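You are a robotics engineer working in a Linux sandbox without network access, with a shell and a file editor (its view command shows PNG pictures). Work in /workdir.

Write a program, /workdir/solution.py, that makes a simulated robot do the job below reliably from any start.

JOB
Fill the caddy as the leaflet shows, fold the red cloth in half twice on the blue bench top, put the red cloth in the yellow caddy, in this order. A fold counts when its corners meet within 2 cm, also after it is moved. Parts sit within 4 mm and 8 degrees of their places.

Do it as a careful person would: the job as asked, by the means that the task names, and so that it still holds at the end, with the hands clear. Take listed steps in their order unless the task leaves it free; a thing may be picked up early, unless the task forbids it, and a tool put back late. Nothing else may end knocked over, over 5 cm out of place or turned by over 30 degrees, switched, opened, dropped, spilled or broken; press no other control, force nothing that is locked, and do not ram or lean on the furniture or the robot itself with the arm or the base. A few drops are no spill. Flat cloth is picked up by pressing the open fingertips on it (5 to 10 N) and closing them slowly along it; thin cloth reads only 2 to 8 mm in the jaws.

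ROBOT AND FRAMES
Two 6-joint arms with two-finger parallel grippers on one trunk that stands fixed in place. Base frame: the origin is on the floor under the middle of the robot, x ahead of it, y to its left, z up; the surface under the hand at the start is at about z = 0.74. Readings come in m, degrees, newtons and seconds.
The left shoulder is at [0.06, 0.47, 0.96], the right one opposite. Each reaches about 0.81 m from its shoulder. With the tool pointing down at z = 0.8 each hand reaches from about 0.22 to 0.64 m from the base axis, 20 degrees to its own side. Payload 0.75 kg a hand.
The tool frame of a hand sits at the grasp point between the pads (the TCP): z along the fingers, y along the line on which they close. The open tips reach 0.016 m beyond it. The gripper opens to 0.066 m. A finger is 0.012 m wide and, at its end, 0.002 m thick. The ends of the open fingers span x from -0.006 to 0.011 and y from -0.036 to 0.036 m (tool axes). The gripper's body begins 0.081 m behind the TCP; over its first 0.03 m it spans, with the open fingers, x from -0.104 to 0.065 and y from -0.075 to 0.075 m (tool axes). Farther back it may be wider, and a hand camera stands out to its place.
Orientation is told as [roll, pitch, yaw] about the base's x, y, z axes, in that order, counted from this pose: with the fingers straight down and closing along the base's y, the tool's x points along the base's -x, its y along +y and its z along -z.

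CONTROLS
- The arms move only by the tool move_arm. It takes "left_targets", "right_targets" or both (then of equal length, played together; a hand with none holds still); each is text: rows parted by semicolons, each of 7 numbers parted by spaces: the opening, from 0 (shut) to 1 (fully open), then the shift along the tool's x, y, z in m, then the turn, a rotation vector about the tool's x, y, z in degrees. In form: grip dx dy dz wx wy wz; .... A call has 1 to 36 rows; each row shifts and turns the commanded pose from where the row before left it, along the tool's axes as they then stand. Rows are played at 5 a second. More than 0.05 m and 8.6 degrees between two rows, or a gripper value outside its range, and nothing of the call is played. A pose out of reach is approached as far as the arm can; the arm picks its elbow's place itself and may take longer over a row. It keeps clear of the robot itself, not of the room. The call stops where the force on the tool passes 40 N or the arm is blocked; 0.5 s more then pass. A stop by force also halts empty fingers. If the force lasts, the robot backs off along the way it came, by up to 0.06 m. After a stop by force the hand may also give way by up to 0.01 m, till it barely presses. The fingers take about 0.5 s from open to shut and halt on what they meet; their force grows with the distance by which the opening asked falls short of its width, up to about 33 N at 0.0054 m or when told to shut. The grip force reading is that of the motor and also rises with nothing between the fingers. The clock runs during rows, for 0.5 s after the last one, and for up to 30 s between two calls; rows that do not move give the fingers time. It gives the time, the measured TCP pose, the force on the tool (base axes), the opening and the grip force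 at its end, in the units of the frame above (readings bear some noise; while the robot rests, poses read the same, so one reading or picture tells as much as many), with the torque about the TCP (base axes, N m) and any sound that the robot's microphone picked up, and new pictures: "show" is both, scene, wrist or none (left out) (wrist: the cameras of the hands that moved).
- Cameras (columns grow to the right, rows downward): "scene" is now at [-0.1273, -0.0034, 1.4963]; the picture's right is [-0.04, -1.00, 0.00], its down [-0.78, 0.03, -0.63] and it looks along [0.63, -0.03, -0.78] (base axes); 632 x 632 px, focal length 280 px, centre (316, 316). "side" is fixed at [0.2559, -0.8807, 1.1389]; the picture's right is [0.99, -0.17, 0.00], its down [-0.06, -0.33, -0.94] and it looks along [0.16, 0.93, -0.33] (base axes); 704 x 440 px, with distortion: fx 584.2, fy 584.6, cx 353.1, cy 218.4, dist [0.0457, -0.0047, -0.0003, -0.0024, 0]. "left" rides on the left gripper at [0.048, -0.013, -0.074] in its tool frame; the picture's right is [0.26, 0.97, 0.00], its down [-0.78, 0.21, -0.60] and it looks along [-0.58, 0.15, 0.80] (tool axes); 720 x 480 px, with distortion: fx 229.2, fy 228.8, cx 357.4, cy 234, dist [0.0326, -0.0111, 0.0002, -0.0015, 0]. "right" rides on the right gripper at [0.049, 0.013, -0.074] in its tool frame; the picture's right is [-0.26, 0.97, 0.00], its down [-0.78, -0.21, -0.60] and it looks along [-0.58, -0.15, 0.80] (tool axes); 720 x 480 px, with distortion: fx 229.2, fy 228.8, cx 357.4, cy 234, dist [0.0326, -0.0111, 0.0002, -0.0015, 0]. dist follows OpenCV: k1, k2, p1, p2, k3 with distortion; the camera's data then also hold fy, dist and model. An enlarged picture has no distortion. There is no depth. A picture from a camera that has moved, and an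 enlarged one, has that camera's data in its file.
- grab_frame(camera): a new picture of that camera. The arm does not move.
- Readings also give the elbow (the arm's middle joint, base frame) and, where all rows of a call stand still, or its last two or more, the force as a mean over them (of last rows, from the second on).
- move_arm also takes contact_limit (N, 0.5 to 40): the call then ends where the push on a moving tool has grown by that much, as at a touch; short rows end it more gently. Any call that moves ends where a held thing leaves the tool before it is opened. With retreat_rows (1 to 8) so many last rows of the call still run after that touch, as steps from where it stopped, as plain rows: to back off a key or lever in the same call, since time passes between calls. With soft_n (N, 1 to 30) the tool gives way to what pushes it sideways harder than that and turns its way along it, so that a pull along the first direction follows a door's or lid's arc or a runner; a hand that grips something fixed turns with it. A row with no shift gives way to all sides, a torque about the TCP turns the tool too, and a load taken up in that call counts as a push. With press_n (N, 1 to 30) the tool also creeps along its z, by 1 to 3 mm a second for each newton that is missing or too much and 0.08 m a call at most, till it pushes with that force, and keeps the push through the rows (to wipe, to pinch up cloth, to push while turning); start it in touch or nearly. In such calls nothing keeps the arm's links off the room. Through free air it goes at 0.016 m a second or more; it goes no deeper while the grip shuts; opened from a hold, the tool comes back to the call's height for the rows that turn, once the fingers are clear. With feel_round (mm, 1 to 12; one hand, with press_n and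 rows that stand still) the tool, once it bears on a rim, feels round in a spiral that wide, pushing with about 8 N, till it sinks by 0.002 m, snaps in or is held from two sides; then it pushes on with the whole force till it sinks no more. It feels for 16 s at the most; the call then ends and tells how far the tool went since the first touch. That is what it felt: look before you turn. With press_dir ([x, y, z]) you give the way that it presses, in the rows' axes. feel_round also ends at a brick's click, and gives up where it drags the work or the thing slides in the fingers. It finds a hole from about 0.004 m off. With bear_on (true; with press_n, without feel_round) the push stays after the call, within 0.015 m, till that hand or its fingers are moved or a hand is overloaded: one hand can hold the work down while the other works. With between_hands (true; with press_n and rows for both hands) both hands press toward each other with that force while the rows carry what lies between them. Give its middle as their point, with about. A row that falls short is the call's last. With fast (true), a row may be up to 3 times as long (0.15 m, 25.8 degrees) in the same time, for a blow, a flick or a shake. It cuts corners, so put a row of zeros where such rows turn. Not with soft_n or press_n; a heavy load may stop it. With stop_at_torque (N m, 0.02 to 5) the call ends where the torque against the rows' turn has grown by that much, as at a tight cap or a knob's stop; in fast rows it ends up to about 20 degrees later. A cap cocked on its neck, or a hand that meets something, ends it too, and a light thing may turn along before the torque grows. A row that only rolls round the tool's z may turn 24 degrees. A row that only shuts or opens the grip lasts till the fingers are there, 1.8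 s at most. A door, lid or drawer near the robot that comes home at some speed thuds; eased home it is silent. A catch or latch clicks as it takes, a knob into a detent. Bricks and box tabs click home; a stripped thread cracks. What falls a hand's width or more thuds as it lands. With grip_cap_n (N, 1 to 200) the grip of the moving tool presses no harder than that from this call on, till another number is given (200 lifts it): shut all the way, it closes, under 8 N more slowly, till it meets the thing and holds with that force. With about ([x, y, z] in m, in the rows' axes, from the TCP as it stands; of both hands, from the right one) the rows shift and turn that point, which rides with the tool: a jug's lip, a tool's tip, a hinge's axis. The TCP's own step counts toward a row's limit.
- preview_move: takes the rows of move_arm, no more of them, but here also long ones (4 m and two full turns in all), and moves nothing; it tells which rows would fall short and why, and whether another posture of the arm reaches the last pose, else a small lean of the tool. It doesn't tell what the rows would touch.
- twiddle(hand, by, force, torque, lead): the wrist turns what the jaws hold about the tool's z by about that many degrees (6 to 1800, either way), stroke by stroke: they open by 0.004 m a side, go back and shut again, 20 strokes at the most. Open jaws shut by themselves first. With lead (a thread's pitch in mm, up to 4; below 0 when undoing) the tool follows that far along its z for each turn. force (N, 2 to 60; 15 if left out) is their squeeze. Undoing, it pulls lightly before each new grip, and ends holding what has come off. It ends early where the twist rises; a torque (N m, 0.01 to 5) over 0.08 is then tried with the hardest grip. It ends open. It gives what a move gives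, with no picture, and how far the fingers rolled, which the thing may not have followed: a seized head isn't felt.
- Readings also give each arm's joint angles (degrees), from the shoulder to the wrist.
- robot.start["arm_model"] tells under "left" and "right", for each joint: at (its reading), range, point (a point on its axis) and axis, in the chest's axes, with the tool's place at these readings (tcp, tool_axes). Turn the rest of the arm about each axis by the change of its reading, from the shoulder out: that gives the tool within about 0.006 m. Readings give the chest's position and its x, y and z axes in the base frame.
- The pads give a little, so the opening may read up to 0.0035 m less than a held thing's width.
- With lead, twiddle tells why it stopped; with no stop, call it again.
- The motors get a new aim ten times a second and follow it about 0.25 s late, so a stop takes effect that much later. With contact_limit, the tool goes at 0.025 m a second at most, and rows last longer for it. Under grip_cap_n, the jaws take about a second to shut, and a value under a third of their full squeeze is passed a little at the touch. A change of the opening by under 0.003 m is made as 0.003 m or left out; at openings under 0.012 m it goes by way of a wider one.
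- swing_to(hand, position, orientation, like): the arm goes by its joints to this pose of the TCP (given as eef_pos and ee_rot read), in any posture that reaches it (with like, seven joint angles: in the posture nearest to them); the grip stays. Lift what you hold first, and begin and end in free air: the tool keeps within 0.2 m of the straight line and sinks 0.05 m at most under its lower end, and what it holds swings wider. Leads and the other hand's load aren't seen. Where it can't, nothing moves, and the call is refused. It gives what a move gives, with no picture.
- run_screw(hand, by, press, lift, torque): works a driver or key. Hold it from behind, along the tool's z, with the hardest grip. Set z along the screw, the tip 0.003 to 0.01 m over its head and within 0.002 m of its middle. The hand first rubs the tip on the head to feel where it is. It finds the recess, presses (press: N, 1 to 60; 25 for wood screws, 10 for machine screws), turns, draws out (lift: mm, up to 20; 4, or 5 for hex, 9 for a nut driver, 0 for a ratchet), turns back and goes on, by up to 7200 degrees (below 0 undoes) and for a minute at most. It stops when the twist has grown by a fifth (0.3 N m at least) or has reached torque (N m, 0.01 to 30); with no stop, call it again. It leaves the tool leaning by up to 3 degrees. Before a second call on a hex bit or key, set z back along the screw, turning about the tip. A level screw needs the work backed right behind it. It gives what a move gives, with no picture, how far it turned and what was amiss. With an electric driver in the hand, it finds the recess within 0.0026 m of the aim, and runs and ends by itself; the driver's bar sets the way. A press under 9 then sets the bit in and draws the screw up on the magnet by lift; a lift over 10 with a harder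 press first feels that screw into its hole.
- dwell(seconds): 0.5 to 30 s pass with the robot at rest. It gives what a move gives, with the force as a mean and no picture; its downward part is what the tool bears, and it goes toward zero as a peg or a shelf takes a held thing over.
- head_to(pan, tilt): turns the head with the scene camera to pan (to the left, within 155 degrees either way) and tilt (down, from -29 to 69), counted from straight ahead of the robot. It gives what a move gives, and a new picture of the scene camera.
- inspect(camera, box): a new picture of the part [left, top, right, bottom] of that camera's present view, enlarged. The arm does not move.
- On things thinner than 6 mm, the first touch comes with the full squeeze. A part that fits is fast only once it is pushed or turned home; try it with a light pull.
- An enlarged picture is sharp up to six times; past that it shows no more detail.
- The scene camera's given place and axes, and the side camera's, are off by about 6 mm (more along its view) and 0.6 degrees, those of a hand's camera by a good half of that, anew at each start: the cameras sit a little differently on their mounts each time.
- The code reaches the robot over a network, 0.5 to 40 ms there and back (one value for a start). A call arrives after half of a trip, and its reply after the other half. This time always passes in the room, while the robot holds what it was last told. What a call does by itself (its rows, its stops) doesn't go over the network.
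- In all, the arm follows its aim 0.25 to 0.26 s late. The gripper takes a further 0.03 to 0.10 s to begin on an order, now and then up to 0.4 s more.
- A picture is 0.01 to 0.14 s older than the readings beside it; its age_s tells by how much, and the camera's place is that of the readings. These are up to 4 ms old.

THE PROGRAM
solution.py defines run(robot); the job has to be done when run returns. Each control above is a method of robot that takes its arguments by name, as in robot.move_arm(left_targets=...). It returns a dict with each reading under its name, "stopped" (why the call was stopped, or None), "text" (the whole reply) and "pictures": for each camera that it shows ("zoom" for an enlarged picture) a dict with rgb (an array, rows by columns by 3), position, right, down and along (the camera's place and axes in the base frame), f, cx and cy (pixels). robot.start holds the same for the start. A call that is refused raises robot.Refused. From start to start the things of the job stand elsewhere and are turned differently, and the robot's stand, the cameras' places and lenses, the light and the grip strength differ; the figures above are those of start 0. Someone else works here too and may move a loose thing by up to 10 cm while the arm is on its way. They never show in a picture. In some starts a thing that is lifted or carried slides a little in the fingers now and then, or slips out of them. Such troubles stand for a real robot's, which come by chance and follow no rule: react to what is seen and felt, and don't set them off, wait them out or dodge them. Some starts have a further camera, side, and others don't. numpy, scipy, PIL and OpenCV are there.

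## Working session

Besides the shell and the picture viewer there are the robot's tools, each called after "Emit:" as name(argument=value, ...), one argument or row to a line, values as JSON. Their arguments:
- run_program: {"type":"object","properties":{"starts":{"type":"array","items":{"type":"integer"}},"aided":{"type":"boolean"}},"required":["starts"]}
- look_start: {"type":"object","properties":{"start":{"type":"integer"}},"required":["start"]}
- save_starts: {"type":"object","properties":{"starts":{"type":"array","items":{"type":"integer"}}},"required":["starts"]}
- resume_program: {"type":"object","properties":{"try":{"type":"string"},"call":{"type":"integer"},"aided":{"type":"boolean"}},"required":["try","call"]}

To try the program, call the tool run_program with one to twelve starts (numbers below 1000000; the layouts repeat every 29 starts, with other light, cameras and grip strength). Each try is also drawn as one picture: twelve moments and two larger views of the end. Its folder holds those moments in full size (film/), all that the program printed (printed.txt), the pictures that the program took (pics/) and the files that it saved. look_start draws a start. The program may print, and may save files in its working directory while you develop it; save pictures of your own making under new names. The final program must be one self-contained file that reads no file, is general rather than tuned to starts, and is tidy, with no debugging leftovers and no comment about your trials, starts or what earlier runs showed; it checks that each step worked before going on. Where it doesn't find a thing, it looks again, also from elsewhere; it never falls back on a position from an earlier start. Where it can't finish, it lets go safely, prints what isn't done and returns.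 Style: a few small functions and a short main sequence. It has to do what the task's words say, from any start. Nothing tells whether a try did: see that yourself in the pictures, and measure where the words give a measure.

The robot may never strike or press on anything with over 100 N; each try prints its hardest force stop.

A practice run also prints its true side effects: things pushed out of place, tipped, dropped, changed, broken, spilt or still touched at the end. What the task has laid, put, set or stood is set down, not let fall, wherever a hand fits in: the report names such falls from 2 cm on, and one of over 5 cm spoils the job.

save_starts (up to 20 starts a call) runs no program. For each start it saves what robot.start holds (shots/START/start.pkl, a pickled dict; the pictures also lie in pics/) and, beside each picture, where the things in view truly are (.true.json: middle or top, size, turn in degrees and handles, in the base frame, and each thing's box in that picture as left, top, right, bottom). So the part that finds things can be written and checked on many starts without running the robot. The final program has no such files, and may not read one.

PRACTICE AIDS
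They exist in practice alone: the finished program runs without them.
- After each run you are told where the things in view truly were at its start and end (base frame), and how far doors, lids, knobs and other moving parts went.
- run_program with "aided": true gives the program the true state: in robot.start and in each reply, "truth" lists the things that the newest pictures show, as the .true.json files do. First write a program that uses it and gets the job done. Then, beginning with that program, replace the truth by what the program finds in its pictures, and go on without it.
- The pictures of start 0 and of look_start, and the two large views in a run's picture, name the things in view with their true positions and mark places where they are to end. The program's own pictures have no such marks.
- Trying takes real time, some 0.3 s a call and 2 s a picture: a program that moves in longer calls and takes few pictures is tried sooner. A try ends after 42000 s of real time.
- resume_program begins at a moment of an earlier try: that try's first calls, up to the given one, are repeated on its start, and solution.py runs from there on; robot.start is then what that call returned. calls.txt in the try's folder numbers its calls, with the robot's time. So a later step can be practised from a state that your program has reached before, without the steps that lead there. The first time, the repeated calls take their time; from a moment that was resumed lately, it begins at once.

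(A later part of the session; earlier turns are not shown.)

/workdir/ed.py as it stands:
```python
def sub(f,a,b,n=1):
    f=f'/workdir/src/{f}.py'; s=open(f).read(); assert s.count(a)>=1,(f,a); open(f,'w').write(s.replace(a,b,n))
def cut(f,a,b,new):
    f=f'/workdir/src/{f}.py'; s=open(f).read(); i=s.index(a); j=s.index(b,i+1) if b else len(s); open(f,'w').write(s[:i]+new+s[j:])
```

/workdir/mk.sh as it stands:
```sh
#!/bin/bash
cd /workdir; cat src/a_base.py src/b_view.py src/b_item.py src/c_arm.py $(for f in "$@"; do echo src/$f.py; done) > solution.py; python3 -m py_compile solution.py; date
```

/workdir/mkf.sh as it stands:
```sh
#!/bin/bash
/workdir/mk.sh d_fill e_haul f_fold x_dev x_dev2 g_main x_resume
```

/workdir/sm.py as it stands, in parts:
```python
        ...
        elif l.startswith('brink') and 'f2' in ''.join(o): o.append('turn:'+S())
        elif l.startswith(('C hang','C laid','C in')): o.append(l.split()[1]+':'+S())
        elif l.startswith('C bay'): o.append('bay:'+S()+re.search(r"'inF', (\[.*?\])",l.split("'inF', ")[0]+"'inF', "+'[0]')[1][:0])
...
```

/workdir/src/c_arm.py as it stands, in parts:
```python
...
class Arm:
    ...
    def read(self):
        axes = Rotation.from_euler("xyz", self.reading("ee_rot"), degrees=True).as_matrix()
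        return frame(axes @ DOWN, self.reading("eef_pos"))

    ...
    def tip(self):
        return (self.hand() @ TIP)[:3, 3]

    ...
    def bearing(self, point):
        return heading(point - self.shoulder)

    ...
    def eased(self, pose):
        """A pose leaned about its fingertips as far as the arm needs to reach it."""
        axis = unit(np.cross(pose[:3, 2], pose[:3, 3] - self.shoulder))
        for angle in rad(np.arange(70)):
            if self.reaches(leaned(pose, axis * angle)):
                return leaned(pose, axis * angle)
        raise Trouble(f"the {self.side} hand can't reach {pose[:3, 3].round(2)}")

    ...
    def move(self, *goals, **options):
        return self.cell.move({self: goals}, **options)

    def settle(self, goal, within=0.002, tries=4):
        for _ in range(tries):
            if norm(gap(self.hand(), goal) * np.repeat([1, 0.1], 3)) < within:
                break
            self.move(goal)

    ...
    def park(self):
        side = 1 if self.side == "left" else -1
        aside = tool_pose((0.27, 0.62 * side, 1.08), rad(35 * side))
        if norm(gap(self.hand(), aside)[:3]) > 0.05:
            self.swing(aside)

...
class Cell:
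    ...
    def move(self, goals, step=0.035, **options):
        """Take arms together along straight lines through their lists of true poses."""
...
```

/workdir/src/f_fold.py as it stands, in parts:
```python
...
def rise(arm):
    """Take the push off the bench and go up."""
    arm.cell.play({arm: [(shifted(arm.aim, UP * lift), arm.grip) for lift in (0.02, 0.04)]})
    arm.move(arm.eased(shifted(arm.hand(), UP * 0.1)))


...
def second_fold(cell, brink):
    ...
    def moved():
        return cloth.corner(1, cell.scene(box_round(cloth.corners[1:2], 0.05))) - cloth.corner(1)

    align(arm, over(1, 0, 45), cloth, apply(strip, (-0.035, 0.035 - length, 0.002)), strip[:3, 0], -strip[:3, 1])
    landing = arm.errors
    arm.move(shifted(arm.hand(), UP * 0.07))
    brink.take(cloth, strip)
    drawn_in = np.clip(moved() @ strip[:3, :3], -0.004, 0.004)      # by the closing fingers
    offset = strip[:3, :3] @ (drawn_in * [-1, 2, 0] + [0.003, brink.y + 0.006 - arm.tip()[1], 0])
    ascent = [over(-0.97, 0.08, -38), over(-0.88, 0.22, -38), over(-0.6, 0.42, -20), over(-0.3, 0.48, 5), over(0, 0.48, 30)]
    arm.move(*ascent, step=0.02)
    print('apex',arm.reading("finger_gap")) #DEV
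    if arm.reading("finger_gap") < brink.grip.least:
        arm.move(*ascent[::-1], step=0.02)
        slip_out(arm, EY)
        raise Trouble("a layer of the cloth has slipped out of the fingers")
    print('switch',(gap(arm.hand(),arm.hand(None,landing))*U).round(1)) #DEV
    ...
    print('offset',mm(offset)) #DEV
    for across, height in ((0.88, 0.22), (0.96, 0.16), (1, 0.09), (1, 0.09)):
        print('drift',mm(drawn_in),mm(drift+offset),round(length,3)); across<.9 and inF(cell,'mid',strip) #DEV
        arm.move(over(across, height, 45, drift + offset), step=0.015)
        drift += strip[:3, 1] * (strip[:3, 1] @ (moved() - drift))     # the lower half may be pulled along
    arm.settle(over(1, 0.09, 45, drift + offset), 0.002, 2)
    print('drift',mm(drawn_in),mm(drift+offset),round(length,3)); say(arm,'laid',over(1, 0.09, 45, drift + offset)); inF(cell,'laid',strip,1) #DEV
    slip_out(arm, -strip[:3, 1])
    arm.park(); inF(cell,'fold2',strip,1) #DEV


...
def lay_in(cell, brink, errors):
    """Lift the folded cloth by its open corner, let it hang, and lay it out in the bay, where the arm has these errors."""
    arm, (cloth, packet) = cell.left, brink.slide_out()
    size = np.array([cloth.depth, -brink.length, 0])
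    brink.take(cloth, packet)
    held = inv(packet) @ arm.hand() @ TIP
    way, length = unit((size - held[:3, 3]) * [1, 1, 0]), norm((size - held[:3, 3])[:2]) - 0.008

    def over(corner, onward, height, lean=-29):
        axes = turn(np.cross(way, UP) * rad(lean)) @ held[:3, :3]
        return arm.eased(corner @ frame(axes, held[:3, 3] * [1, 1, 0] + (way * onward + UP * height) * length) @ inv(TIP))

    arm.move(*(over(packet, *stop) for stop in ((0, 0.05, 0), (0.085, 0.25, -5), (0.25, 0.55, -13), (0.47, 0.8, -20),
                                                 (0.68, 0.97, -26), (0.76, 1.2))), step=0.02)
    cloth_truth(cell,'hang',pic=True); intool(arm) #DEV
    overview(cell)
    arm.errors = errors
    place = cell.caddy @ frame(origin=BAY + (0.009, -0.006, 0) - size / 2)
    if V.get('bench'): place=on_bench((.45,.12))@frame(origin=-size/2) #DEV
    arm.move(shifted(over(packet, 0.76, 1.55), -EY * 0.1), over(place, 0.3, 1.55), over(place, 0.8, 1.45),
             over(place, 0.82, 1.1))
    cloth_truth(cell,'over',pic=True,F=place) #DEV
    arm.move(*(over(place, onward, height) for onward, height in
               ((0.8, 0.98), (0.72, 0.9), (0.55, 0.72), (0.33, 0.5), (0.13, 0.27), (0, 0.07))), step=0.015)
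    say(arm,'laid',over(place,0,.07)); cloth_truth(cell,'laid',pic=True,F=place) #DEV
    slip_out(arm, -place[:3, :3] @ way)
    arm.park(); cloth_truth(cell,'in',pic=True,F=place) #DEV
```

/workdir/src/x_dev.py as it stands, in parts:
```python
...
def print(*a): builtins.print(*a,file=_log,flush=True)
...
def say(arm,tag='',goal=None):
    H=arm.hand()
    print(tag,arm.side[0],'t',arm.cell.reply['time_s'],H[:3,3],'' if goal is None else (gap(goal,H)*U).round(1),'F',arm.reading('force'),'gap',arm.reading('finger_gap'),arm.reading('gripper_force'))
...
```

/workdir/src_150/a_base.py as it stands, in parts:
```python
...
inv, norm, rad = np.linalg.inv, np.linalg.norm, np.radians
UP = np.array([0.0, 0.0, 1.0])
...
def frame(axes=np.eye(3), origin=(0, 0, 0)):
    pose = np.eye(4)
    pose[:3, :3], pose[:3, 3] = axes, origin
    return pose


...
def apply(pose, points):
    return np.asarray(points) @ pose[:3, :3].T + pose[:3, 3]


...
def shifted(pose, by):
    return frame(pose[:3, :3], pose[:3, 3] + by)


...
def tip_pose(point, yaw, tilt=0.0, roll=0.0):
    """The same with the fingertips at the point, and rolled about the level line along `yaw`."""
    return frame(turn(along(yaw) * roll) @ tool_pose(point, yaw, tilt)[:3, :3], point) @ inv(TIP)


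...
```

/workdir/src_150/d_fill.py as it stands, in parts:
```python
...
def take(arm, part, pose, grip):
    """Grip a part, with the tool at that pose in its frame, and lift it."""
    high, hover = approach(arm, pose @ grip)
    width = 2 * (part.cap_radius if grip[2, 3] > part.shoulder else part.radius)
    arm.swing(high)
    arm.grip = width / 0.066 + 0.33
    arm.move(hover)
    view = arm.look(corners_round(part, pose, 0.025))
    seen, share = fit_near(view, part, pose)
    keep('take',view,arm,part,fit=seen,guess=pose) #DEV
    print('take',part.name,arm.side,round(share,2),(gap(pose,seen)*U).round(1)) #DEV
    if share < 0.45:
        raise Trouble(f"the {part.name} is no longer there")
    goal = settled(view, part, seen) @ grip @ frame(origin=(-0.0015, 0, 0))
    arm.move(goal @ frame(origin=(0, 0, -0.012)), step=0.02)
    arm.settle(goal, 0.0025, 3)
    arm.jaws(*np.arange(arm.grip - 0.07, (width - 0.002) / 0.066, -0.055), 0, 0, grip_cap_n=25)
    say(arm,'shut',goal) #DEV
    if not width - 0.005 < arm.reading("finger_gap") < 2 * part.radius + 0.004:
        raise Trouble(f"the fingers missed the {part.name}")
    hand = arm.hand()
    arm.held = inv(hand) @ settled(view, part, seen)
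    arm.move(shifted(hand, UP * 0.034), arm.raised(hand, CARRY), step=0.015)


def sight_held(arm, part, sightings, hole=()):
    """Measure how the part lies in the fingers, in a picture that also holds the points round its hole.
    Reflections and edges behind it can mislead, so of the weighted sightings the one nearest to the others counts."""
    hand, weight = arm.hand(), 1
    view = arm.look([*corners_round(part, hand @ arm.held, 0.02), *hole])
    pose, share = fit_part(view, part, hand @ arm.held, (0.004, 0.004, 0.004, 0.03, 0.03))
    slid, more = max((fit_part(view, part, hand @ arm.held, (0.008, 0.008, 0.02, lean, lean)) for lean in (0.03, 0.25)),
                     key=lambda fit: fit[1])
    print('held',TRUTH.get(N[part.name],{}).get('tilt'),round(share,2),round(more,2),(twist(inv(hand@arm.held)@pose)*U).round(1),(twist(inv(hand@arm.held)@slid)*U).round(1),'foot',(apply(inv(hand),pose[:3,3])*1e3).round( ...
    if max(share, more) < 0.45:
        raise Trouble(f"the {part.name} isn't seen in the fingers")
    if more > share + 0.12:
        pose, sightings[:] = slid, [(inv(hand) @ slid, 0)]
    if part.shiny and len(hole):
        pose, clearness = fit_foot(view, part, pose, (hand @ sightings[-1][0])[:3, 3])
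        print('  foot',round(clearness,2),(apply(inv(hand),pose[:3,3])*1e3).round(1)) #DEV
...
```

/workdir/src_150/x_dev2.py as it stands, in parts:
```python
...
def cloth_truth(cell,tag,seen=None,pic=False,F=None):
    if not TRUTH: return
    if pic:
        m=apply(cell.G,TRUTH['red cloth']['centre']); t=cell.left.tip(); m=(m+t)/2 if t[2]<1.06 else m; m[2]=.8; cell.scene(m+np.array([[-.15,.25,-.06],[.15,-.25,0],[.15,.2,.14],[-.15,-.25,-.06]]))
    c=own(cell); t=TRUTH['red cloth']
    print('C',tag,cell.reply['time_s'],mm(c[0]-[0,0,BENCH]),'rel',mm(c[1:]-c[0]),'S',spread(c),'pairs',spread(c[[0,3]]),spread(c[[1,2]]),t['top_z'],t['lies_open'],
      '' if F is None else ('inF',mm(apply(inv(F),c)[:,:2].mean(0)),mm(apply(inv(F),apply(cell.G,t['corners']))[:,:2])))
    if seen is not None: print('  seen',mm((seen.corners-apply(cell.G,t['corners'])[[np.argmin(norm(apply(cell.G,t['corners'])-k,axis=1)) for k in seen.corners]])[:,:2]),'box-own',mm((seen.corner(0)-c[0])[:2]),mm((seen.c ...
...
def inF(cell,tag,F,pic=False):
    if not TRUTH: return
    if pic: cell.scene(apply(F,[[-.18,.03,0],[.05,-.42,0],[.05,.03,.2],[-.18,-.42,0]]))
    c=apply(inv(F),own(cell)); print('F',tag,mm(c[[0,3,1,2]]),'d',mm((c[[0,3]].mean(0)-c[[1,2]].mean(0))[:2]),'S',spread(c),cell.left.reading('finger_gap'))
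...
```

View /workdir/m1.png

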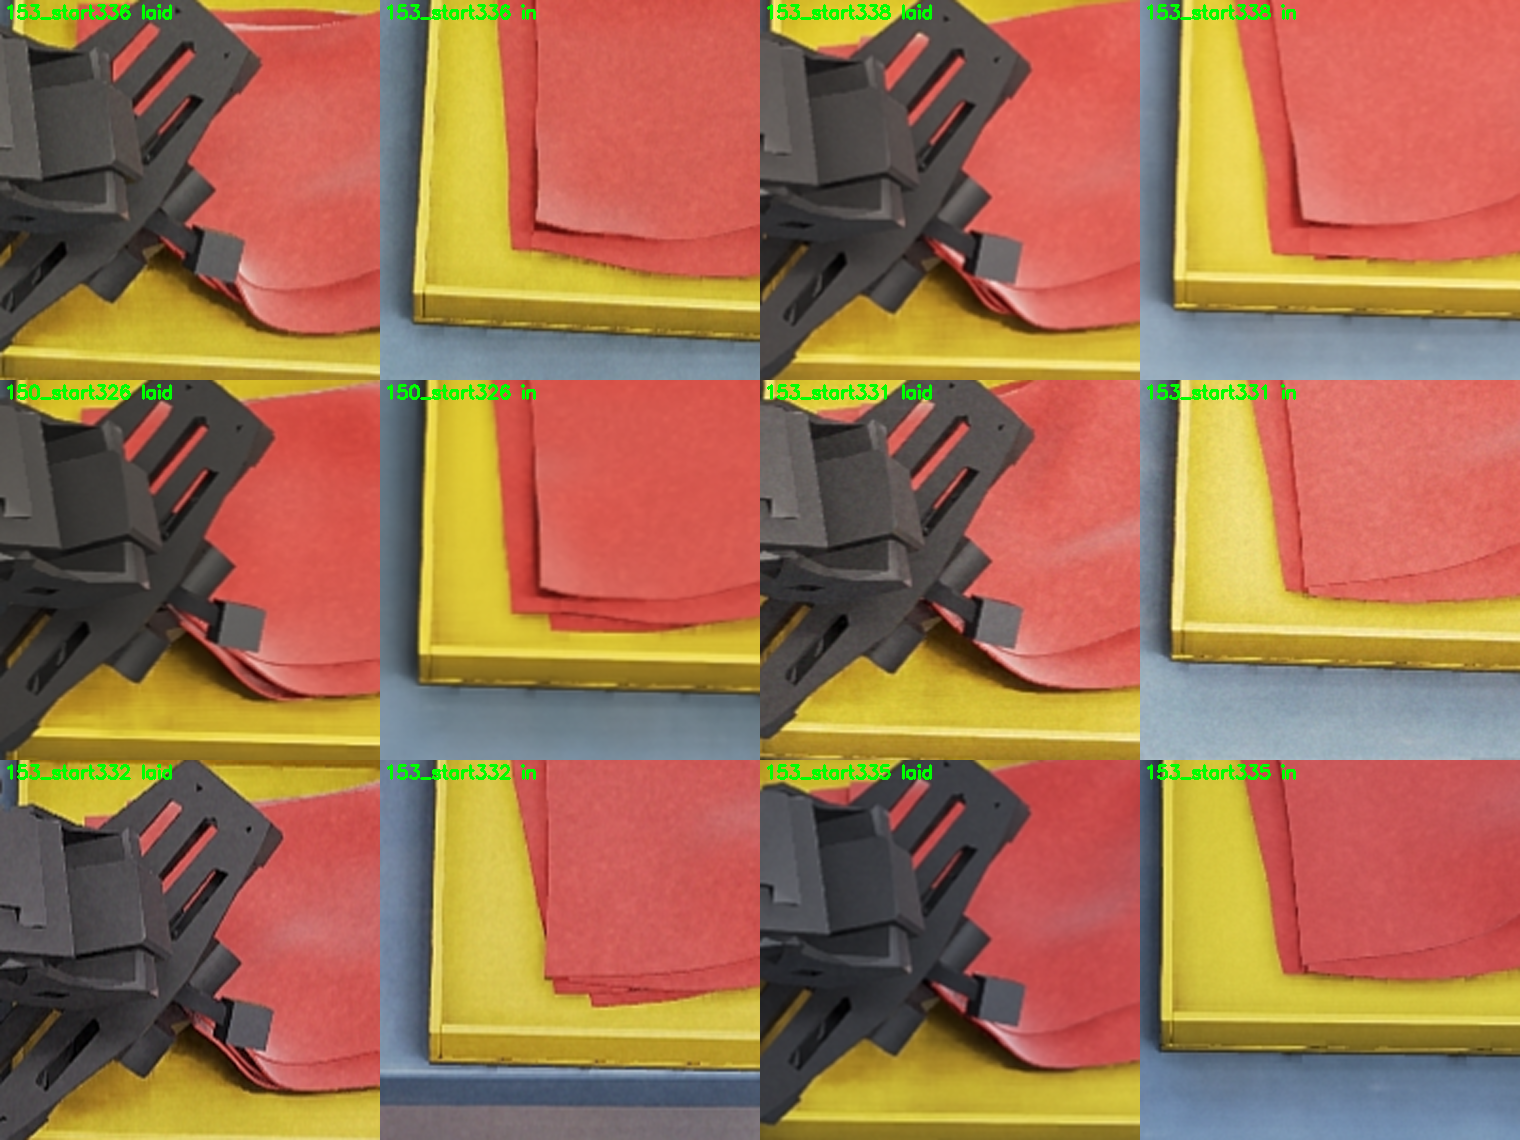

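```bash
cd /workdir && python3 - <<'E'
from ed import *
sub('f_fold','''             step=0.015)


# ---------------------------------------------------------------- the first fold
''','''             step=0.015)


def pat(arm, point):
    """Press down a corner of the folded cloth, as its top layer may have curled up in the fingers."""
    pose = arm.eased(tip_pose(point, arm.bearing(point)))
    cloth_truth(arm.cell,'prepat',pic=True,F=frame(origin=point)) #DEV
    arm.grip = 0.1
    arm.move(arm.eased(shifted(pose, UP * 0.1)), arm.eased(shifted(pose, UP * 0.03)))
    arm.settle(arm.eased(shifted(pose, UP * 0.025)), 0.003, 2)
    arm.move(pose, step=0.006)
    say(arm,'pat',pose); cloth_truth(arm.cell,'pat',pic=True,F=frame(origin=arm.tip())) #DEV
    rise(arm)
    arm.park()


# ---------------------------------------------------------------- the first fold
''')
sub('f_fold','''    arm.park(); inF(cell,'fold2',strip,1) #DEV''','''    pat(arm, apply(strip, (-0.024, 0.014 - length, 0.003)) + drift)
    inF(cell,'fold2',strip,1) #DEV''')
sub('f_fold','''    arm.park(); cloth_truth(cell,'in',pic=True,F=place) #DEV''','''    pat(arm, apply(place, (0.02, -0.03, 0.003)))
    cloth_truth(cell,'in',pic=True,F=place) #DEV''')
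E
grep -h "^C in" runs/1{44,45,50,53}_*/log.txt | grep -oE "'inF', \[[^]]*\]" | tr '\n' ' '; sed -i "s/('C hang','C laid','C in')/('C prepat','C in')/" sm.py; ./mkf.sh; cat src/d_fill.py src/b_item.py
```

```text
'inF', [3, -18] 'inF', [2, -28] 'inF', [-1, -11] 'inF', [1, -12] 'inF', [-1, -10] 'inF', [-3, -15] 'inF', [-8, -9] 'inF', [6, -11] 'inF', [-5, -13] 'inF', [-11, -13] 'inF', [-9, -7] 'inF', [-11, -19] 'inF', [-10, -13] 'inF', [0, -16] 'inF', [1, -14] 'inF', [-15, -18] 'inF', [1, -10] 'inF', [-12, -10] 'inF', [2, -9] 'inF', [1, -22] 'inF', [-4, -15] 'inF', [8, -7] 'inF', [1, -16] 'inF', [8, -19] 'inF', [21, -48] 'inF', [-11, -15] 'inF', [-15, -13] 'inF', [-13, -15] 'inF', [-11, -18] 'inF', [0, -13] 'inF', [-18, -15] 'inF', [5, -6] 'inF', [-6, -16] 'inF', [-4, -7] 'inF', [0, -17] 'inF', [2, -19] 'inF', [1, -15] 'inF', [0, -17] 'inF', [0, -17] 'inF', [6, -14] 'inF', [2, -21] 'inF', [5, -10] 'inF', [-1, -19] 'inF', [-2, -14] 'inF', [1, -16] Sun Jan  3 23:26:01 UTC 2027
# ---------------------------------------------------------------- filling the caddy

CARRY = 0.135                       # how far a part is lifted to pass over the others
BODY = list(itertools.product(np.linspace(-0.11, 0.07, 13), np.linspace(-0.08, 0.08, 12), [-0.081]))   # the gripper's underside


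def corners_round(part, pose, margin):
    reach = part.radius + margin
    return apply(pose, list(itertools.product((-reach, reach), (-reach, reach), (-0.01, part.height + 0.005))))


def seat(caddy, part):
    """A part's pose in its hole."""
    return caddy @ frame(origin=(*HOLES[part.name][:2], FLOOR))


def grasp(part, foot, yaw, tilt):
    return tool_pose(foot + UP * part.grip, yaw, tilt)


def placing(goal, grip, yaw):
    """The tool's pose, at about that yaw, that puts a part on the goal; grip is the tool's pose in the part's frame."""
    return goal @ frame(turn(UP * (yaw + np.pi / 2 - heading((goal @ grip)[:, 1])))) @ grip


def approach(arm, hand):
    """Two poses on the way to a grip: high over the parts, and just behind it."""
    hover = hand @ frame(origin=(0, 0, -0.055))
    return arm.raised(hover, max(0.06, BENCH + 0.2 - hover[2, 3])), hover


def work_area(cell):
    y = cell.caddy[1, 3]
    return np.array(list(itertools.product((0.2, 0.7), (y - 0.36, y + 0.5), (BENCH, BENCH + 0.12))))


def overview(cell):
    """A scene picture of the work area; if the caddy has been moved, it is found anew."""
    cell.clear()
    if abs(cell.reply["head pan, tilt"][0]) > 5:
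        cell.turn_head(0)
    view, corners = cell.scene(work_area(cell)), caddy_corners(cell.caddy)
    eye, _, met = fit_caddy(view, cell.caddy, (0.003, 0.005))
    keep('over',view,cell.right,PARTS[0],T=dict(TRUTH),G=getattr(cell,'G',None)) #DEV
    print('over',met.sum(),np.abs(view.pixel(corners, eye) - view.pixel(corners)).max().round(1)) #DEV
    if met.sum() < 80 or np.abs(view.pixel(corners, eye) - view.pixel(corners)).max() > 3:
        survey(cell)
        view = cell.scene(work_area(cell))
    return view


def lookouts(cell, view):
    """Pictures to search in, each with its camera: the scene's, then the hands' from above."""
    yield view, cell.scene
    for arm, aside, tilt in ((cell.right, 0, 15), (cell.left, 0.35, 15), (cell.right, 0.05, -10)):
        y = np.clip(cell.caddy[1, 3] + aside, arm.shoulder[1] - 0.4, arm.shoulder[1] + 0.4)
        arm.swing(arm.raised(tool_pose((0.3, y, 1.1), 0, rad(tilt)), 0))
        yield arm.look(work_area(cell)), arm.look
        arm.park()


def seated(cell, part):
    """Whether a part shows where it belongs: its cap to the scene camera, or else its outline to any."""
    goal = seat(cell.caddy, part)
    print('seated',part.name,round(cap_cover(cell.scene(corners_round(part, goal, 0.03)), part, goal),2),err(cell,part,goal)) #DEV
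    for _, camera in lookouts(cell, None):
        view = camera(corners_round(part, goal, 0.03))
        if camera == cell.scene and cap_cover(view, part, goal) > 0.3:
            return True
        pose, share = fit_part(view, part, goal, (0.004, 0.004, 0.003, 0.003, 0.003))
        print('  outline',round(share,2),round(cap_cover(view, part, pose),2)) #DEV
        if share > 0.42 and cap_cover(view, part, pose) > 0.1:
            return True
    return False


def candidates(cell, scene, part):
    """Poses in which a part seems to stand, or else to lie, each with the share of its edges that were met."""
    for attitudes, spread, leans in ((UPRIGHT, (0.012, 0.012, 0.003), (0.003, 0.06)), (LYING, (0.003, 0.008, 0.008), [0.1])):
        for view, camera in lookouts(cell, scene):
            for guess in find_part(view, part, attitudes):
                close = camera(corners_round(part, guess, 0.03))
                for lean in leans:
                    pose, share = fit_part(close, part, guess, (*spread, lean, lean))
                    keep('cand',close,cell.right,part,fit=pose,guess=guess,G=getattr(cell,'G',None)) #DEV
                    print('cand',part.name,lean,round(share,2),pose[:3,3],pose[:3,2]) #DEV
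                    if share > 0.47 and plausible(close, part, pose):
                        yield settled(close, part, pose), share


def locate(cell, scene, part, tried):
    """A part's pose, or None. Faint candidates, and those tried in vain, count only if no better one turns up."""
    best, merit = None, 0
    for pose, share in candidates(cell, scene, part):
        share -= 0.13 * sum(norm((pose - other)[:3, 3]) < 0.03 and abs(pose - other)[2, 2] < 0.5 for other in tried)
        if share > merit:
            best, merit = pose, share
        if merit > 0.55:
            break
    cell.clear()
    return best


def awkwardness(arm, part, foot, yaw, tilt):
    """How awkward it is to hold a standing part in this way; inf if the arm can't."""
    pose = grasp(part, foot, yaw, tilt)
    swerve, stretch = np.arccos(np.cos(yaw - arm.bearing(foot))), arm.stretch(shifted(pose, UP * 0.04))
    bend = arm.bend(pose)
    if swerve > rad(160) - 2 * tilt * (tilt > rad(20)) or not 0.2 + 0.25 * np.sin(tilt) < stretch <= STRETCH or bend < 0.2:
        return np.inf
    to_eye = unit(((pose @ arm.mount)[:3, 3] - foot)[:2])
    ways = [(seat(arm.cell.caddy, other)[:3, 3] - foot)[:2] for other in PARTS[:PARTS.index(part)]]
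    hidden = any(norm(way) < 0.055 and unit(way) @ to_eye > 0.7 for way in ways)
    strain = 10 * max(0, stretch - 0.555) + 2 * max(0, 0.35 - bend)
    return tilt + swerve * (0.05 + tilt) + strain + hidden


def plan(arm, part, start, goal, tilts):
    """The least awkward way to move a part between two points: the tool's pose in the part's frame and its yaw
    at the goal. None if there is no way."""
    yaws, ways = rad(np.arange(0, 360, 10)), []
    for tilt in rad(tilts):
        costs = np.array([[awkwardness(arm, part, foot, yaw, tilt) for yaw in yaws] for foot in (start, goal)])
        ways.append((costs.min(1).sum(), tilt, *yaws[costs.argmin(1)]))
    cost, tilt, yaw, end_yaw = min(ways)
    return (grasp(part, 0, yaw, tilt), end_yaw) if cost < np.inf else None


def free_spots(cell, view):
    """Points of the bench and of the caddy's bay with nothing near them."""
    tones = colours(view)
    bench = np.array(list(itertools.product(np.arange(0.28, 0.56, 0.02), np.arange(-0.7, 0.3, 0.02), [BENCH])))
    bay = apply(cell.caddy, list(itertools.product((-0.09, -0.06, -0.03), (-0.08, -0.04, 0, 0.04, 0.08), [FLOOR])))
    round_them = [along(angle) * reach for angle in rad(np.arange(0, 360, 20)) for reach in (0.01, 0.022, 0.034)]
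    return np.concatenate([spots[sample(np.float32(tones == colour), view.pixel(spots[:, None] + round_them)).min(1) > 0.5]
                           for spots, colour in ((bench, "bench"), (bay, "yellow"))])


def choose_move(cell, spots, part, foot):
    """Arm, goal, grip and last yaw for a standing part: into the hole if that can be done, else to a better place."""
    goal = seat(cell.caddy, part)
    for arm in (cell.right, cell.left):
        way = plan(arm, part, foot, goal[:3, 3], range(0, 31, 5))
        if way and (arm is cell.right or arm.stretch(placing(goal, *way)) < 0.56):
            return arm, goal, *way
    top = UP * (part.grip + 0.04)
    arm = min(cell.arms, key=lambda arm: arm.least_tilt(foot + top) + (arm is cell.left) * 0.1)

    def by_way_of(spot):
        """The lean that the move to a spot needs, and how awkward it is to set down there and to take up again."""
        tilt, again = max(arm.least_tilt(at + top) for at in (foot, spot)), cell.right.least_tilt(spot + top)
        if tilt + again == np.inf:
            return np.inf, tilt
        return (min(awkwardness(arm, part, spot, arm.bearing(spot) + swerve, tilt) for swerve in (-0.5, 0, 0.5))
                + 2 * awkwardness(cell.right, part, spot, cell.right.bearing(spot), again)
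                + 0.2 * norm(spot - foot) + 5 * max(0, 0.33 - spot[0])), tilt

    costs, tilts = np.reshape([by_way_of(spot) for spot in spots], (-1, 2)).T
    for i in np.argsort(costs)[:np.isfinite(costs).sum()]:
        way = plan(arm, part, foot, spots[i], np.degrees(tilts[i]) + np.arange(0, 7, 2))
        if way:
            return arm, frame(origin=spots[i]), *way
    raise Trouble(f"no arm can move the {part.name}")


def choose_rescue(cell, spots, part, pose, view):
    """The same for a part that has fallen over. Leaning fingers stand it up by its cap;
    where they have no room, it is first taken by its body and laid elsewhere."""
    busy = view.blank(np.float32(~np.isin(colours(view), ("bench", "yellow"))), Cloth(view).outline)
    busy = cv2.blur(view.blank(busy, corners_round(part, pose, 0.005)), (7, 7))
    by_cap = [tip_pose((0.6 * part.cap_radius, 0, part.cap_foot + 0.004), 0, tilt) for tilt in rad([60, 70])]
    by_body = [tip_pose((0.6 * part.radius, 0, 0.6 * part.shoulder), 0, tilt, roll)
               for tilt in rad([90, 70, 110]) for roll in (0, np.pi)]
    places = [frame(turn(UP * yaw), spot) for spot in sorted(spots, key=lambda spot: norm(spot - pose[:3, 3]))
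              for yaw in rad(np.arange(0, 360, 15))]

    def works(arm, hand):
        body = apply(hand, BODY)
        crowded = (sample(busy, view.pixel(body)[None])[0] > 0.5) & (body[:, 2] < BENCH + 0.095)
        return not crowded.any() and all(map(arm.manages, (hand, *approach(arm, hand), arm.raised(hand, CARRY))))

    def beds(arm):
        for place in places:
            near = [place @ frame(LYING[i]) @ frame(origin=(-part.radius, 0, -part.height / 2)) for i in (0, -2, 2)]
            ends = apply(near[0], [UP * 0, UP * part.height])
            if norm(spots[:, None] - ends, axis=2).min(0).max() < 0.027 and all(works(arm, bed @ by_cap[1]) for bed in near):
                yield near[0]

    for grip, arm in itertools.product(by_cap + by_body, (cell.right, cell.left)):
        if works(arm, pose @ grip):
            for goal in places if grip[2, 3] > part.shoulder else beds(arm):
                if works(arm, goal @ grip):
                    return arm, goal, grip, heading((goal @ grip)[:, 1]) - np.pi / 2
    raise Trouble(f"no arm can pick up the fallen {part.name}")


def take(arm, part, pose, grip):
    """Grip a part, with the tool at that pose in its frame, and lift it."""
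    high, hover = approach(arm, pose @ grip)
    width = 2 * (part.cap_radius if grip[2, 3] > part.shoulder else part.radius)
    arm.swing(high)
    arm.grip = width / 0.066 + 0.33
    arm.move(hover)
    view = arm.look(corners_round(part, pose, 0.025))
    seen, share = fit_near(view, part, pose)
    keep('take',view,arm,part,fit=seen,guess=pose) #DEV
    print('take',part.name,arm.side,round(share,2),(gap(pose,seen)*U).round(1)) #DEV
    if share < 0.45:
        raise Trouble(f"the {part.name} is no longer there")
    goal = settled(view, part, seen) @ grip @ frame(origin=(-0.0015, 0, 0))
    arm.move(goal @ frame(origin=(0, 0, -0.012)), step=0.02)
    arm.settle(goal, 0.0025, 3)
    arm.jaws(*np.arange(arm.grip - 0.07, (width - 0.002) / 0.066, -0.055), 0, 0, grip_cap_n=25)
    say(arm,'shut',goal) #DEV
    if not width - 0.005 < arm.reading("finger_gap") < 2 * part.radius + 0.004:
        raise Trouble(f"the fingers missed the {part.name}")
    hand = arm.hand()
    arm.held = inv(hand) @ settled(view, part, seen)
    arm.move(shifted(hand, UP * 0.034), arm.raised(hand, CARRY), step=0.015)


def sight_held(arm, part, sightings, hole=()):
    """Measure how the part lies in the fingers, in a picture that also holds the points round its hole.
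    Reflections and edges behind it can mislead, so of the weighted sightings the one nearest to the others counts."""
    hand, weight = arm.hand(), 1
    view = arm.look([*corners_round(part, hand @ arm.held, 0.02), *hole])
    pose, share = fit_part(view, part, hand @ arm.held, (0.004, 0.004, 0.004, 0.03, 0.03))
    slid, more = max((fit_part(view, part, hand @ arm.held, (0.008, 0.008, 0.02, lean, lean)) for lean in (0.03, 0.25)),
                     key=lambda fit: fit[1])
    print('held',TRUTH.get(N[part.name],{}).get('tilt'),round(share,2),round(more,2),(twist(inv(hand@arm.held)@pose)*U).round(1),(twist(inv(hand@arm.held)@slid)*U).round(1),'foot',(apply(inv(hand),pose[:3,3])*1e3).round(1),'cap',(apply(inv(hand)@pose,UP*part.grip)*1e3).round(1)) #DEV
    if max(share, more) < 0.45:
        raise Trouble(f"the {part.name} isn't seen in the fingers")
    if more > share + 0.12:
        pose, sightings[:] = slid, [(inv(hand) @ slid, 0)]
    if part.shiny and len(hole):
        pose, clearness = fit_foot(view, part, pose, (hand @ sightings[-1][0])[:3, 3])
        print('  foot',round(clearness,2),(apply(inv(hand),pose[:3,3])*1e3).round(1)) #DEV
        weight = (clearness / 0.085) ** 2
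    keep('held',view,arm,part,fit=pose,guess=hand@arm.held) #DEV
    sightings.insert(0, (inv(hand) @ pose, weight))
    arm.held = min((held for held, _ in sightings),
                   key=lambda held: sum(weight * norm((held - other)[:3, 3]) for other, weight in sightings))
    return view


def sight_hole(arm, part, goal, sightings):
    """Look at the held part over the caddy. Gives its seat as the arm would go to it, if enough of the caddy shows."""
    caddy = arm.cell.caddy
    view = sight_held(arm, part, sightings, corners_round(part, seat(caddy, part), 0.04)[::2] + UP * RIM)
    eye, _, met = fit_caddy(view, caddy)
    print('hole',met.sum(),(gap(view.pose,eye)*U).round(1),((seat(view.pose @ inv(eye) @ caddy, part)-goal)[:3,3]*1e3).round(1)) #DEV
    return seat(view.pose @ inv(eye) @ caddy, part) if met.sum() >= 20 else goal


def hold_over(arm, goal, yaw, height):
    return arm.raised(placing(goal, inv(arm.held), yaw), height)


def lower(arm, goal, mouth):
    """Lower the held part's foot to the goal, or till it meets something; it is brought dead on line
    at the height of the hole's mouth. Gives the height that is left, and the aim at which it barely touched."""
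    lagging, foot, light = 0, (arm.hand() @ arm.held)[:3, 3], arm.aim
    for _ in range(40):
        miss, height = goal[:3, 3] - foot, foot[2] - goal[2, 3]
        if height < 0.001 or lagging > 0.0045:
            break
        inside = height < mouth - 0.005
        off_line = 0 < height - mouth < 0.005 and norm(miss[:2]) > 0.0006 and lagging < 0.002
< truncated lines 270-273 >
...)
        print('  low',((foot-goal[:3,3])*1e3).round(1),drop,round(lagging*1e3,1),arm.reading('force')) #DEV
    return foot[2] - goal[2, 3], light


def let_go(arm, room):
    """Open by so much, undo any spring of the arm to the side, and withdraw."""
    hand = arm.hand()
    arm.jaws(*np.minimum((np.r_[0.003, 0.007, room] + arm.reading("finger_gap")) / 0.066, 1))
    say(arm,'opened',hand) #DEV
    arm.held = None
    arm.settle(shifted(hand, UP * (arm.hand() - hand)[2, 3]), 0.003, 2)
    arm.move(arm.raised(hand, 0.035), arm.raised(hand, 0.09), step=0.015)


def feel_in(arm, goal):
    """Feel round for the hole with a part that bears on its rim. Gives the height that is left."""
    arm.cell.call("move_arm", **{f"{arm.side}_targets": "0 0 0 0 0 0 0; 0 0 0 0 0 0 0"},
                  press_n=5, feel_round=4, press_dir=(-arm.hand()[2, :3]).tolist())
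    arm.aim, arm.stopped = arm.read(), True
    return (arm.hand() @ arm.held - goal)[2, 3]


def insert(arm, part, yaw):
    """Put the held part into its hole."""
    goal, mouth = seat(arm.cell.caddy, part), RIM - FLOOR
    arm.carry(hold_over(arm, goal, yaw, CARRY))
    for attempt in range(4):
        sightings = [(arm.held, 1)]
        for height in (0.055, 0.035 - 0.004 * attempt, 0.012):
            arm.move(hold_over(arm, goal, yaw, mouth + height), step=0.015)
            goal = sight_hole(arm, part, goal, sightings)
        left, _ = lower(arm, goal, mouth)
        print('left',part.name,round(left*1e3,1)) #DEV
        if 0.008 < left < mouth - 0.006:
            left, _ = lower(arm, goal, mouth)
            print('again',part.name,round(left*1e3,1)) #DEV
        if left > 0.012:
            left = feel_in(arm, goal)
            print('felt-in',part.name,round(left*1e3,1)) #DEV
        if left < 0.012:
            return let_go(arm, 0.011)
        arm.move(arm.raised(arm.hand(), 0.03), step=0.01)
    raise Trouble(f"the {part.name} doesn't go into its hole")


def set_down(arm, part, goal, yaw):
    """Set the held part down on the bench."""
    arm.carry(hold_over(arm, goal, yaw, CARRY))
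    sightings = [(arm.held, 1)]
    for height in (0.06, 0.03):
        arm.move(hold_over(arm, goal, yaw, height), step=0.015)
        with contextlib.suppress(Trouble):
            sight_held(arm, part, sightings)
    arm.move(hold_over(arm, goal, yaw, 0.014), step=0.015)
    _, light = lower(arm, frame(origin=(*(arm.hand() @ arm.held)[:2, 3], goal[2, 3] - 0.003 - 0.017 * goal[2, 2])), -1)
    H0=arm.hand() #DEV
    arm.cell.play({arm: [(light, arm.grip)]})
    say(arm,'eased',H0) #DEV
    if TRUTH: arm.cell.scene(corners_round(part,goal,.03)); print('stood',part.name,err(arm.cell,part,goal)) #DEV
    let_go(arm, 0.028)


def recover(arm, part, spots):
    """After a mishap: stand a part that is still held by its cap on a free spot, and withdraw."""
    with contextlib.suppress(Trouble):
        hand = arm.hand()
        if arm.held is None or arm.reading("finger_gap") < 0.008:
            return let_go(arm, 0.015)
        for spot in sorted(spots, key=lambda spot: norm(spot - hand[:3, 3])):
            goal, grip, yaw = frame(origin=spot), inv(arm.held), arm.bearing(spot)
            if grip[2, 3] > part.shoulder and arm.manages(shifted(placing(goal, grip, yaw), UP * 0.03)):
                arm.move(arm.raised(hand, 0.034), arm.raised(hand, 0.08), step=0.015)
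                return set_down(arm, part, goal, yaw)
    withdraw(arm.cell)


def move_on(cell, view, part, pose):
    """Move a part on from a pose. Tells whether it went to its hole."""
    spots = free_spots(cell, view)
    arm, goal, grip, yaw = (choose_move(cell, spots, part, pose[:3, 3]) if pose[2, 2] > 0.5 else
                            choose_rescue(cell, spots, part, pose, view))
    print('plan',arm.side,goal[:3,3],np.degrees([np.arccos(-grip[2,2]),heading((pose@grip)[:,1])-np.pi/2,yaw]).round(),'LYING'*int(pose[2,2]<.5)) #DEV
    direct = np.allclose(goal, seat(cell.caddy, part))
    try:
        take(arm, part, pose, grip)
        insert(arm, part, yaw) if direct else set_down(arm, part, goal, yaw)
    except Trouble:
        recover(arm, part, spots)
        raise
    return direct


def stow(cell, part):
    """Bring a part into its hole, by way of the bench where no one grip reaches both places. Tells whether it is in."""
    view, tried = overview(cell), []
    for _ in range(7):
        pose, direct = locate(cell, view, part, tried), False
        if pose is None:
            break
        print('loc',part.name,pose[:3,3],err(cell,part,pose)) #DEV
        try:
            direct = move_on(cell, view, part, pose)
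        except Trouble as trouble:
            print(f"{trouble}; trying again")
            tried.append(pose)
        view = overview(cell)
        if direct and seated(cell, part):
            return True
        if len(tried) == 4:
            break
    return False


def fill(cell):
    """Stow the four bottles, then the rest. A part that can't be had is tried again once others are out of its way."""
    left = list(PARTS)
    for part in PARTS[:4] + PARTS * 2:
        if part in left and stow(cell, part):
            left.remove(part)
    if left:
        raise Trouble(f"not in its hole: {', '.join(part.name for part in left)}")


# ---------------------------------------------------------------- the parts

Part = collections.namedtuple("Part", "name cap body height radius shoulder cap_radius cap_foot grip shiny", defaults=[False])
BOTTLE = (0.085, 0.0177, 0.06, 0.0135, 0.07, 0.087)
PEN = (0.125, 0.0067, 0.1, 0.0077, 0.1, 0.114)
PARTS = [*(Part(colour, colour, "white", *BOTTLE) for colour in ("purple", "blue", "green", "red")),
         Part("spirit", "black", "black", 0.089, 0.0124, 0.062, 0.0095, 0.072, 0.089, shiny=True),
         Part("thermometer", "orange", "grey", *PEN, shiny=True), Part("marker", "black", "black", *PEN)]

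UPRIGHT = [np.eye(3)]               # the axes of a part that stands, and of one that has fallen over
LYING = [turn(UP * yaw) @ turn([0, np.pi / 2, 0]) for yaw in rad(np.arange(0, 360, 6))]

PALETTE = [                         # how things show, in shade and in gloss
    ("bench", 130, 155, 180), ("bench", 158, 176, 200), ("white", 215, 215, 215), ("grey", 115, 120, 132),
    ("black", 55, 52, 56), ("black", 85, 84, 90), ("yellow", 200, 175, 50), ("yellow", 235, 225, 150),
    ("yellow", 160, 130, 30), ("orange", 225, 135, 50), ("orange", 230, 160, 95), ("purple", 170, 88, 208),
    ("purple", 170, 122, 205), ("blue", 70, 125, 215), ("blue", 105, 155, 230), ("green", 80, 187, 117),
    ("green", 104, 182, 146), ("red", 217, 86, 85), ("red", 225, 135, 133)]


def colours(view):
    """For each pixel, the name of the nearest colour of the palette; the bench sets the white balance."""
    def tone(rgb):
        return np.log(np.asarray(rgb) + 12) @ [[1.6, 0, 0.15], [-1.6, 1, 0.15], [0, -1, 0.15]]

    ahead = view.on_plane(np.indices(view.rgb.shape[:2])[::-1].transpose(1, 2, 0), BENCH)[..., 0]
    bench = view.rgb[(view.rgb[..., 2] > 1.1 * view.rgb[..., 0] + 5) & (ahead > 0.25) & (ahead < 0.85)]
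    gains = PALETTE[0][1:] / np.median(bench, 0) if len(bench) else np.ones(3)
    tones = tone(view.rgb * np.sqrt(gains * gains.mean()))
    return np.array([name for name, *_ in PALETTE])[np.argmin([norm(tones - tone(rgb), axis=2) for _, *rgb in PALETTE], 0)]


def coverage(view, mask, feet, axis, heights, widths):
    """For each foot of a part, the share of points at these heights and sideways offsets that fall on the mask."""
    sides = unit(np.cross(axis, feet - view.pose[:3, 3]))[:, None]
    height, width = np.array(list(itertools.product(heights, widths))).T[..., None]
    return np.nan_to_num(sample(mask.astype(np.float32), view.pixel(feet[:, None] + axis * height + sides * width))).mean(1)


def likeness(view, masks, part, feet, axis):
    """For each foot, how well the colours on and round the part's cap and body fit, from 0 to 1."""
    def share(which, heights, widths):
        return coverage(view, masks[which], feet, axis, heights, widths)

    cap, body = np.linspace(part.cap_foot, part.height, 4), np.linspace(part.height - 0.08, part.cap_foot - 0.025, 5)
    inside, outside = np.array([-0.7, 0, 0.7]), np.array([-1, 1])
    return (share(0, cap, inside * part.cap_radius) * (0.4 + 0.6 * share(1, body, inside * part.radius))
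            * (1 - share(0, cap, outside * (part.cap_radius + 0.004)))
            * (1 - share(0, [part.height + 1.5 * part.cap_radius + 0.004], inside * part.cap_radius) / 2)
            * (1 - share(1, body, outside * (part.radius + 0.004))))


def find_part(view, part, attitudes):
    """The likeliest poses of a part in a picture, best first; it is UPRIGHT or LYING."""
    tones = colours(view)
    masks, cap = (tones == part.cap, tones == part.body), (part.cap_foot + part.height) / 2
    height = BENCH + 0.002 + (cap if attitudes is UPRIGHT else part.radius)
    caps = view.on_plane(np.argwhere(masks[0][::2, ::2])[:, ::-1] * 2, height)
    caps = caps[(caps[:, 0] > 0.17) & (caps[:, 0] < 0.8)][:30000]
    caps = caps[::1 + len(caps) * len(attitudes) // 200000]
    scores = np.array([likeness(view, masks, part, caps - axes[:, 2] * cap, axes[:, 2]) for axes in attitudes if len(caps)])
    for _ in range(4):
        if scores.max(initial=0) > 0.15:
            which, where = np.unravel_index(scores.argmax(), scores.shape)
            yield frame(attitudes[which], caps[where]) @ frame(origin=-UP * cap)
            scores = scores * (norm(caps - caps[where], axis=1) > 0.03)


def cap_cover(view, part, pose):
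    """The share of a part's cap that shows in its colour."""
    return coverage(view, colours(view) == part.cap, pose[None, :3, 3], pose[:3, 2],
                    np.linspace(part.cap_foot + 0.003, part.height, 5), np.linspace(-0.6, 0.6, 5) * part.cap_radius)[0]


def plausible(view, part, pose):
    """Whether the cap has its colour there, and a fallen part has bench, caddy or cloth on both sides."""
    ground = (colours(view) == "bench") | (yellowness(view.rgb) > 0.17) | (redness(view.rgb) > 0.2)
    beside = coverage(view, ground, pose[None, :3, 3], pose[:3, 2], np.linspace(-0.015, part.height + 0.015, 9),
                      np.array([-1, 1]) * (part.radius + 0.015))
    return cap_cover(view, part, pose) > 0.22 and (pose[2, 2] > 0.5 or beside[0] > 0.5)


def settled(view, part, pose):
    """A part's seen pose, made upright; or else made level and slid along the line of sight onto the bench."""
    axes, cap, eye = UPRIGHT[0], apply(pose, UP * part.grip), view.pose[:3, 3]
    if pose[2, 2] < 0.5:
        axes = turn(UP * heading(pose[:, 2])) @ LYING[0]
        cap = eye + (cap - eye) * (BENCH + 0.002 + part.radius - eye[2]) / (cap - eye)[2]
    return frame(axes, cap) @ frame(origin=-UP * part.grip)


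def part_edges(part, eye):
    """Short edges on a part's outline and under its cap, seen from a point; all in the part's frame."""
    facing, edges = heading(eye), []
    for radius, low, high in ((part.radius, 0.001, part.shoulder), (part.cap_radius, part.cap_foot, part.height - 0.001)):
        half = np.arccos(min(radius / norm(eye[:2]), 1))
        for side, z in itertools.product((-half, half), np.arange(low + 0.002, high - 0.002, 0.002)):
            edges.append([along(facing + side) * radius + UP * (z + end) for end in (0, 0.0005)])
        rims = [(low, eye[2] > 0 or low > 0.001)] + [(high, eye[2] < high)] * (low > 0.001)
        for z, near in rims:
            for angle in np.linspace(-half, half, 20) if near else np.linspace(half, 2 * np.pi - half, 28):
                edges.append([along(facing + angle + end) * radius + UP * z for end in (-0.02, 0.02)])
    return np.transpose(edges, (1, 0, 2))


def contrast(before, after):
    """Over 1 where two colours differ clearly."""
    return norm(before - after, axis=-1) / (0.0125 * (before + after).mean(-1) + 2)


def fit_part(view, part, pose, spread):
    """A part's pose (origin at its foot) fitted to a picture, and the share of its edges there that were met.

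    The spread bounds the shift of its top and its lean from the given pose.
    """
    edges = part_edges(part, apply(inv(pose), view.pose[:3, 3])) - UP * part.height
    smooth, blurred = (cv2.GaussianBlur(view.rgb, (0, 0), sigma) for sigma in (1, 2.5))
    steps = np.random.default_rng(0).uniform(-1, 1, (3000, 6)) * np.r_[spread, 0]
    tops = pose @ frame(origin=UP * part.height) @ np.array([nudge(step) for step in steps])
    middle, normal = middles(view.pixel(apply_each(tops, edges[:, ::2])))
    scores = np.nansum(np.minimum(contrast(sample(blurred, middle + 2 * normal), sample(blurred, middle - 2 * normal)), 6), 1)

    def strength(pixels):
        rows = sample(smooth, pixels)
        return np.log2(1 + contrast(rows[:, :-4], rows[:, 4:]))

    fits = []
    for top in tops[np.argsort(-scores)[:6]]:
        x, _, met = fit_edges(lambda x: view.pixel(apply(top @ nudge(np.r_[x, 0]), edges)), strength,
                              np.array(spread) / 2, (10, 6, 4, 3, 3))
        top = top @ nudge(np.r_[x, 0])
        shown = np.isfinite(sample(smooth[..., 0], view.pixel(apply(top, edges)))).mean()
        fits.append((top @ frame(origin=-UP * part.height), met.mean() / max(shown, 0.6)))
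    return max(fits, key=lambda fit: fit[1])


def fit_foot(view, part, pose, foot):
    """A shiny part mirrors what is under it, so its foot shows well only against a dark hole; edges beyond the
    expected foot are shadows. Gives the pose, leaned about the grip, whose foot lies on such an edge, and how clear that is."""
    facing = heading(apply(inv(pose), view.pose[:3, 3]))
    arc = [along(facing + angle) * part.radius + UP * 0.001 for angle in np.linspace(-0.7, 0.7, 15)]
    leans = np.arange(-33, 8) * 0.002
    poses = np.array([pose @ frame(turn(along(facing - np.pi / 2) * lean), UP * part.grip) @ frame(origin=-UP * part.grip)
                      for lean in leans + apply(inv(pose), foot) @ along(facing) / part.grip])
    red = np.log(sample(view.rgb[..., 0] + 10, view.pixel(apply_each(poses, np.array([arc]))[0])))
    drops = np.fmax(np.percentile(red[:-4] - red[4:], 20, axis=1), 0.15 * (leans[2:-2] == 0))
    return poses[2 + drops.argmax()], drops.max()


def fit_near(view, part, pose):
    """The same for a part near a pose; where its edges are faint, the search starts from its colours."""
    fits = [fit_part(view, part, pose, (0.015, 0.015, 0.009, 0.02, 0.02))]
    if fits[0][1] < 0.55:
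        fits += [fit_part(view, part, pose, spread)
                 for spread in ((0.027, 0.027, 0.012, 0.03, 0.03), (0.012, 0.012, 0.009, 0.13, 0.13))]
        seeded = [fit_part(view, part, guess, (0.004, 0.004, 0.008, 0.02, 0.02))
                  for guess in find_part(view, part, UPRIGHT if pose[2, 2] > 0.5 else LYING)]
        fits += [fit for fit in seeded if norm((fit[0] - pose)[:2, 3]) < 0.03]
    return max(fits, key=lambda fit: fit[1])
```

```bash
cd /workdir && cat > t98.py <<'E'
import glob,re,numpy as np,itertools
np.set_printoptions(precision=1,suppress=True,linewidth=170)
C=[]
for r in (140,141,142,143,144,145,146,148,149,150,153):
  for d in sorted(glob.glob(f'runs/{r}_*')):
    try: L=open(d+'/log.txt').read()
    except: continue
    m=re.findall(r'C in .* rel (\[\[.*?\]\])',L)
    if m:
        c=np.r_[[[0,0,0]],eval(m[-1])]*[-1.,-1,1]
        if np.ptp(c[:,:2],axis=0).max()<30: C.append(c)
C=np.array(C); print(len(C)); print(C.mean(0),C.std(0))
for flat in (0,1):
  if flat: C[:,:,2]=[0,-6,-4,-2]
  for dy in (-2,0,1,2,3,4):
    row=[]
    for dx in (-3,-1.5,0,1.5,3):
        c=C+np.array([[dx,dy,0],[0,0,0],[0,0,0],[dx,dy,0]])
        S=np.linalg.norm(c[:,:,None]-c[:,None],axis=-1).max((1,2)); row.append('%.1f/%.2f'%(S.mean(),(1/(1+np.exp(-(S-20)/1.))).mean()))
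    print(dy,row)
E
python3 t98.py
```

```text
43
[[ 0.   0.   0. ]
 [ 1.4  7.5 -7. ]
 [ 1.2 -3.9 -5.9]
 [ 1.2  4.5 -3.2]] [[0.  0.  0. ]
 [5.4 5.8 3.8]
 [4.5 5.3 3.9]
 [5.1 3.5 3.7]]
-2 ['15.5/0.20', '15.2/0.18', '15.1/0.17', '15.1/0.16', '15.2/0.15']
0 ['15.0/0.18', '14.7/0.16', '14.5/0.15', '14.5/0.14', '14.7/0.13']
1 ['14.9/0.18', '14.6/0.16', '14.4/0.15', '14.5/0.14', '14.6/0.13']
2 ['15.0/0.18', '14.7/0.17', '14.6/0.15', '14.6/0.14', '14.8/0.13']
3 ['15.4/0.20', '15.0/0.18', '14.9/0.16', '14.9/0.15', '15.1/0.14']
4 ['15.8/0.22', '15.5/0.20', '15.4/0.18', '15.4/0.17', '15.5/0.17']
-2 ['14.9/0.15', '14.7/0.14', '14.5/0.13', '14.6/0.13', '14.7/0.12']
0 ['14.6/0.13', '14.3/0.12', '14.1/0.11', '14.1/0.10', '14.2/0.10']
1 ['14.5/0.13', '14.2/0.12', '14.0/0.11', '14.0/0.10', '14.2/0.09']
2 ['14.6/0.13', '14.3/0.11', '14.2/0.10', '14.2/0.09', '14.3/0.08']
3 ['14.9/0.14', '14.6/0.12', '14.4/0.10', '14.4/0.09', '14.6/0.09']
4 ['15.3/0.16', '15.0/0.13', '14.9/0.11', '14.9/0.11', '15.0/0.11']
```

```bash
cd /workdir && python3 - <<'E'
from ed import *
sub('f_fold',"[0.003, brink.y + 0.006 - arm.tip()[1], 0]","[0.004, brink.y + 0.007 - arm.tip()[1], 0]")
E
./mkf.sh
```

```text
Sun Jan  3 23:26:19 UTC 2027
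```

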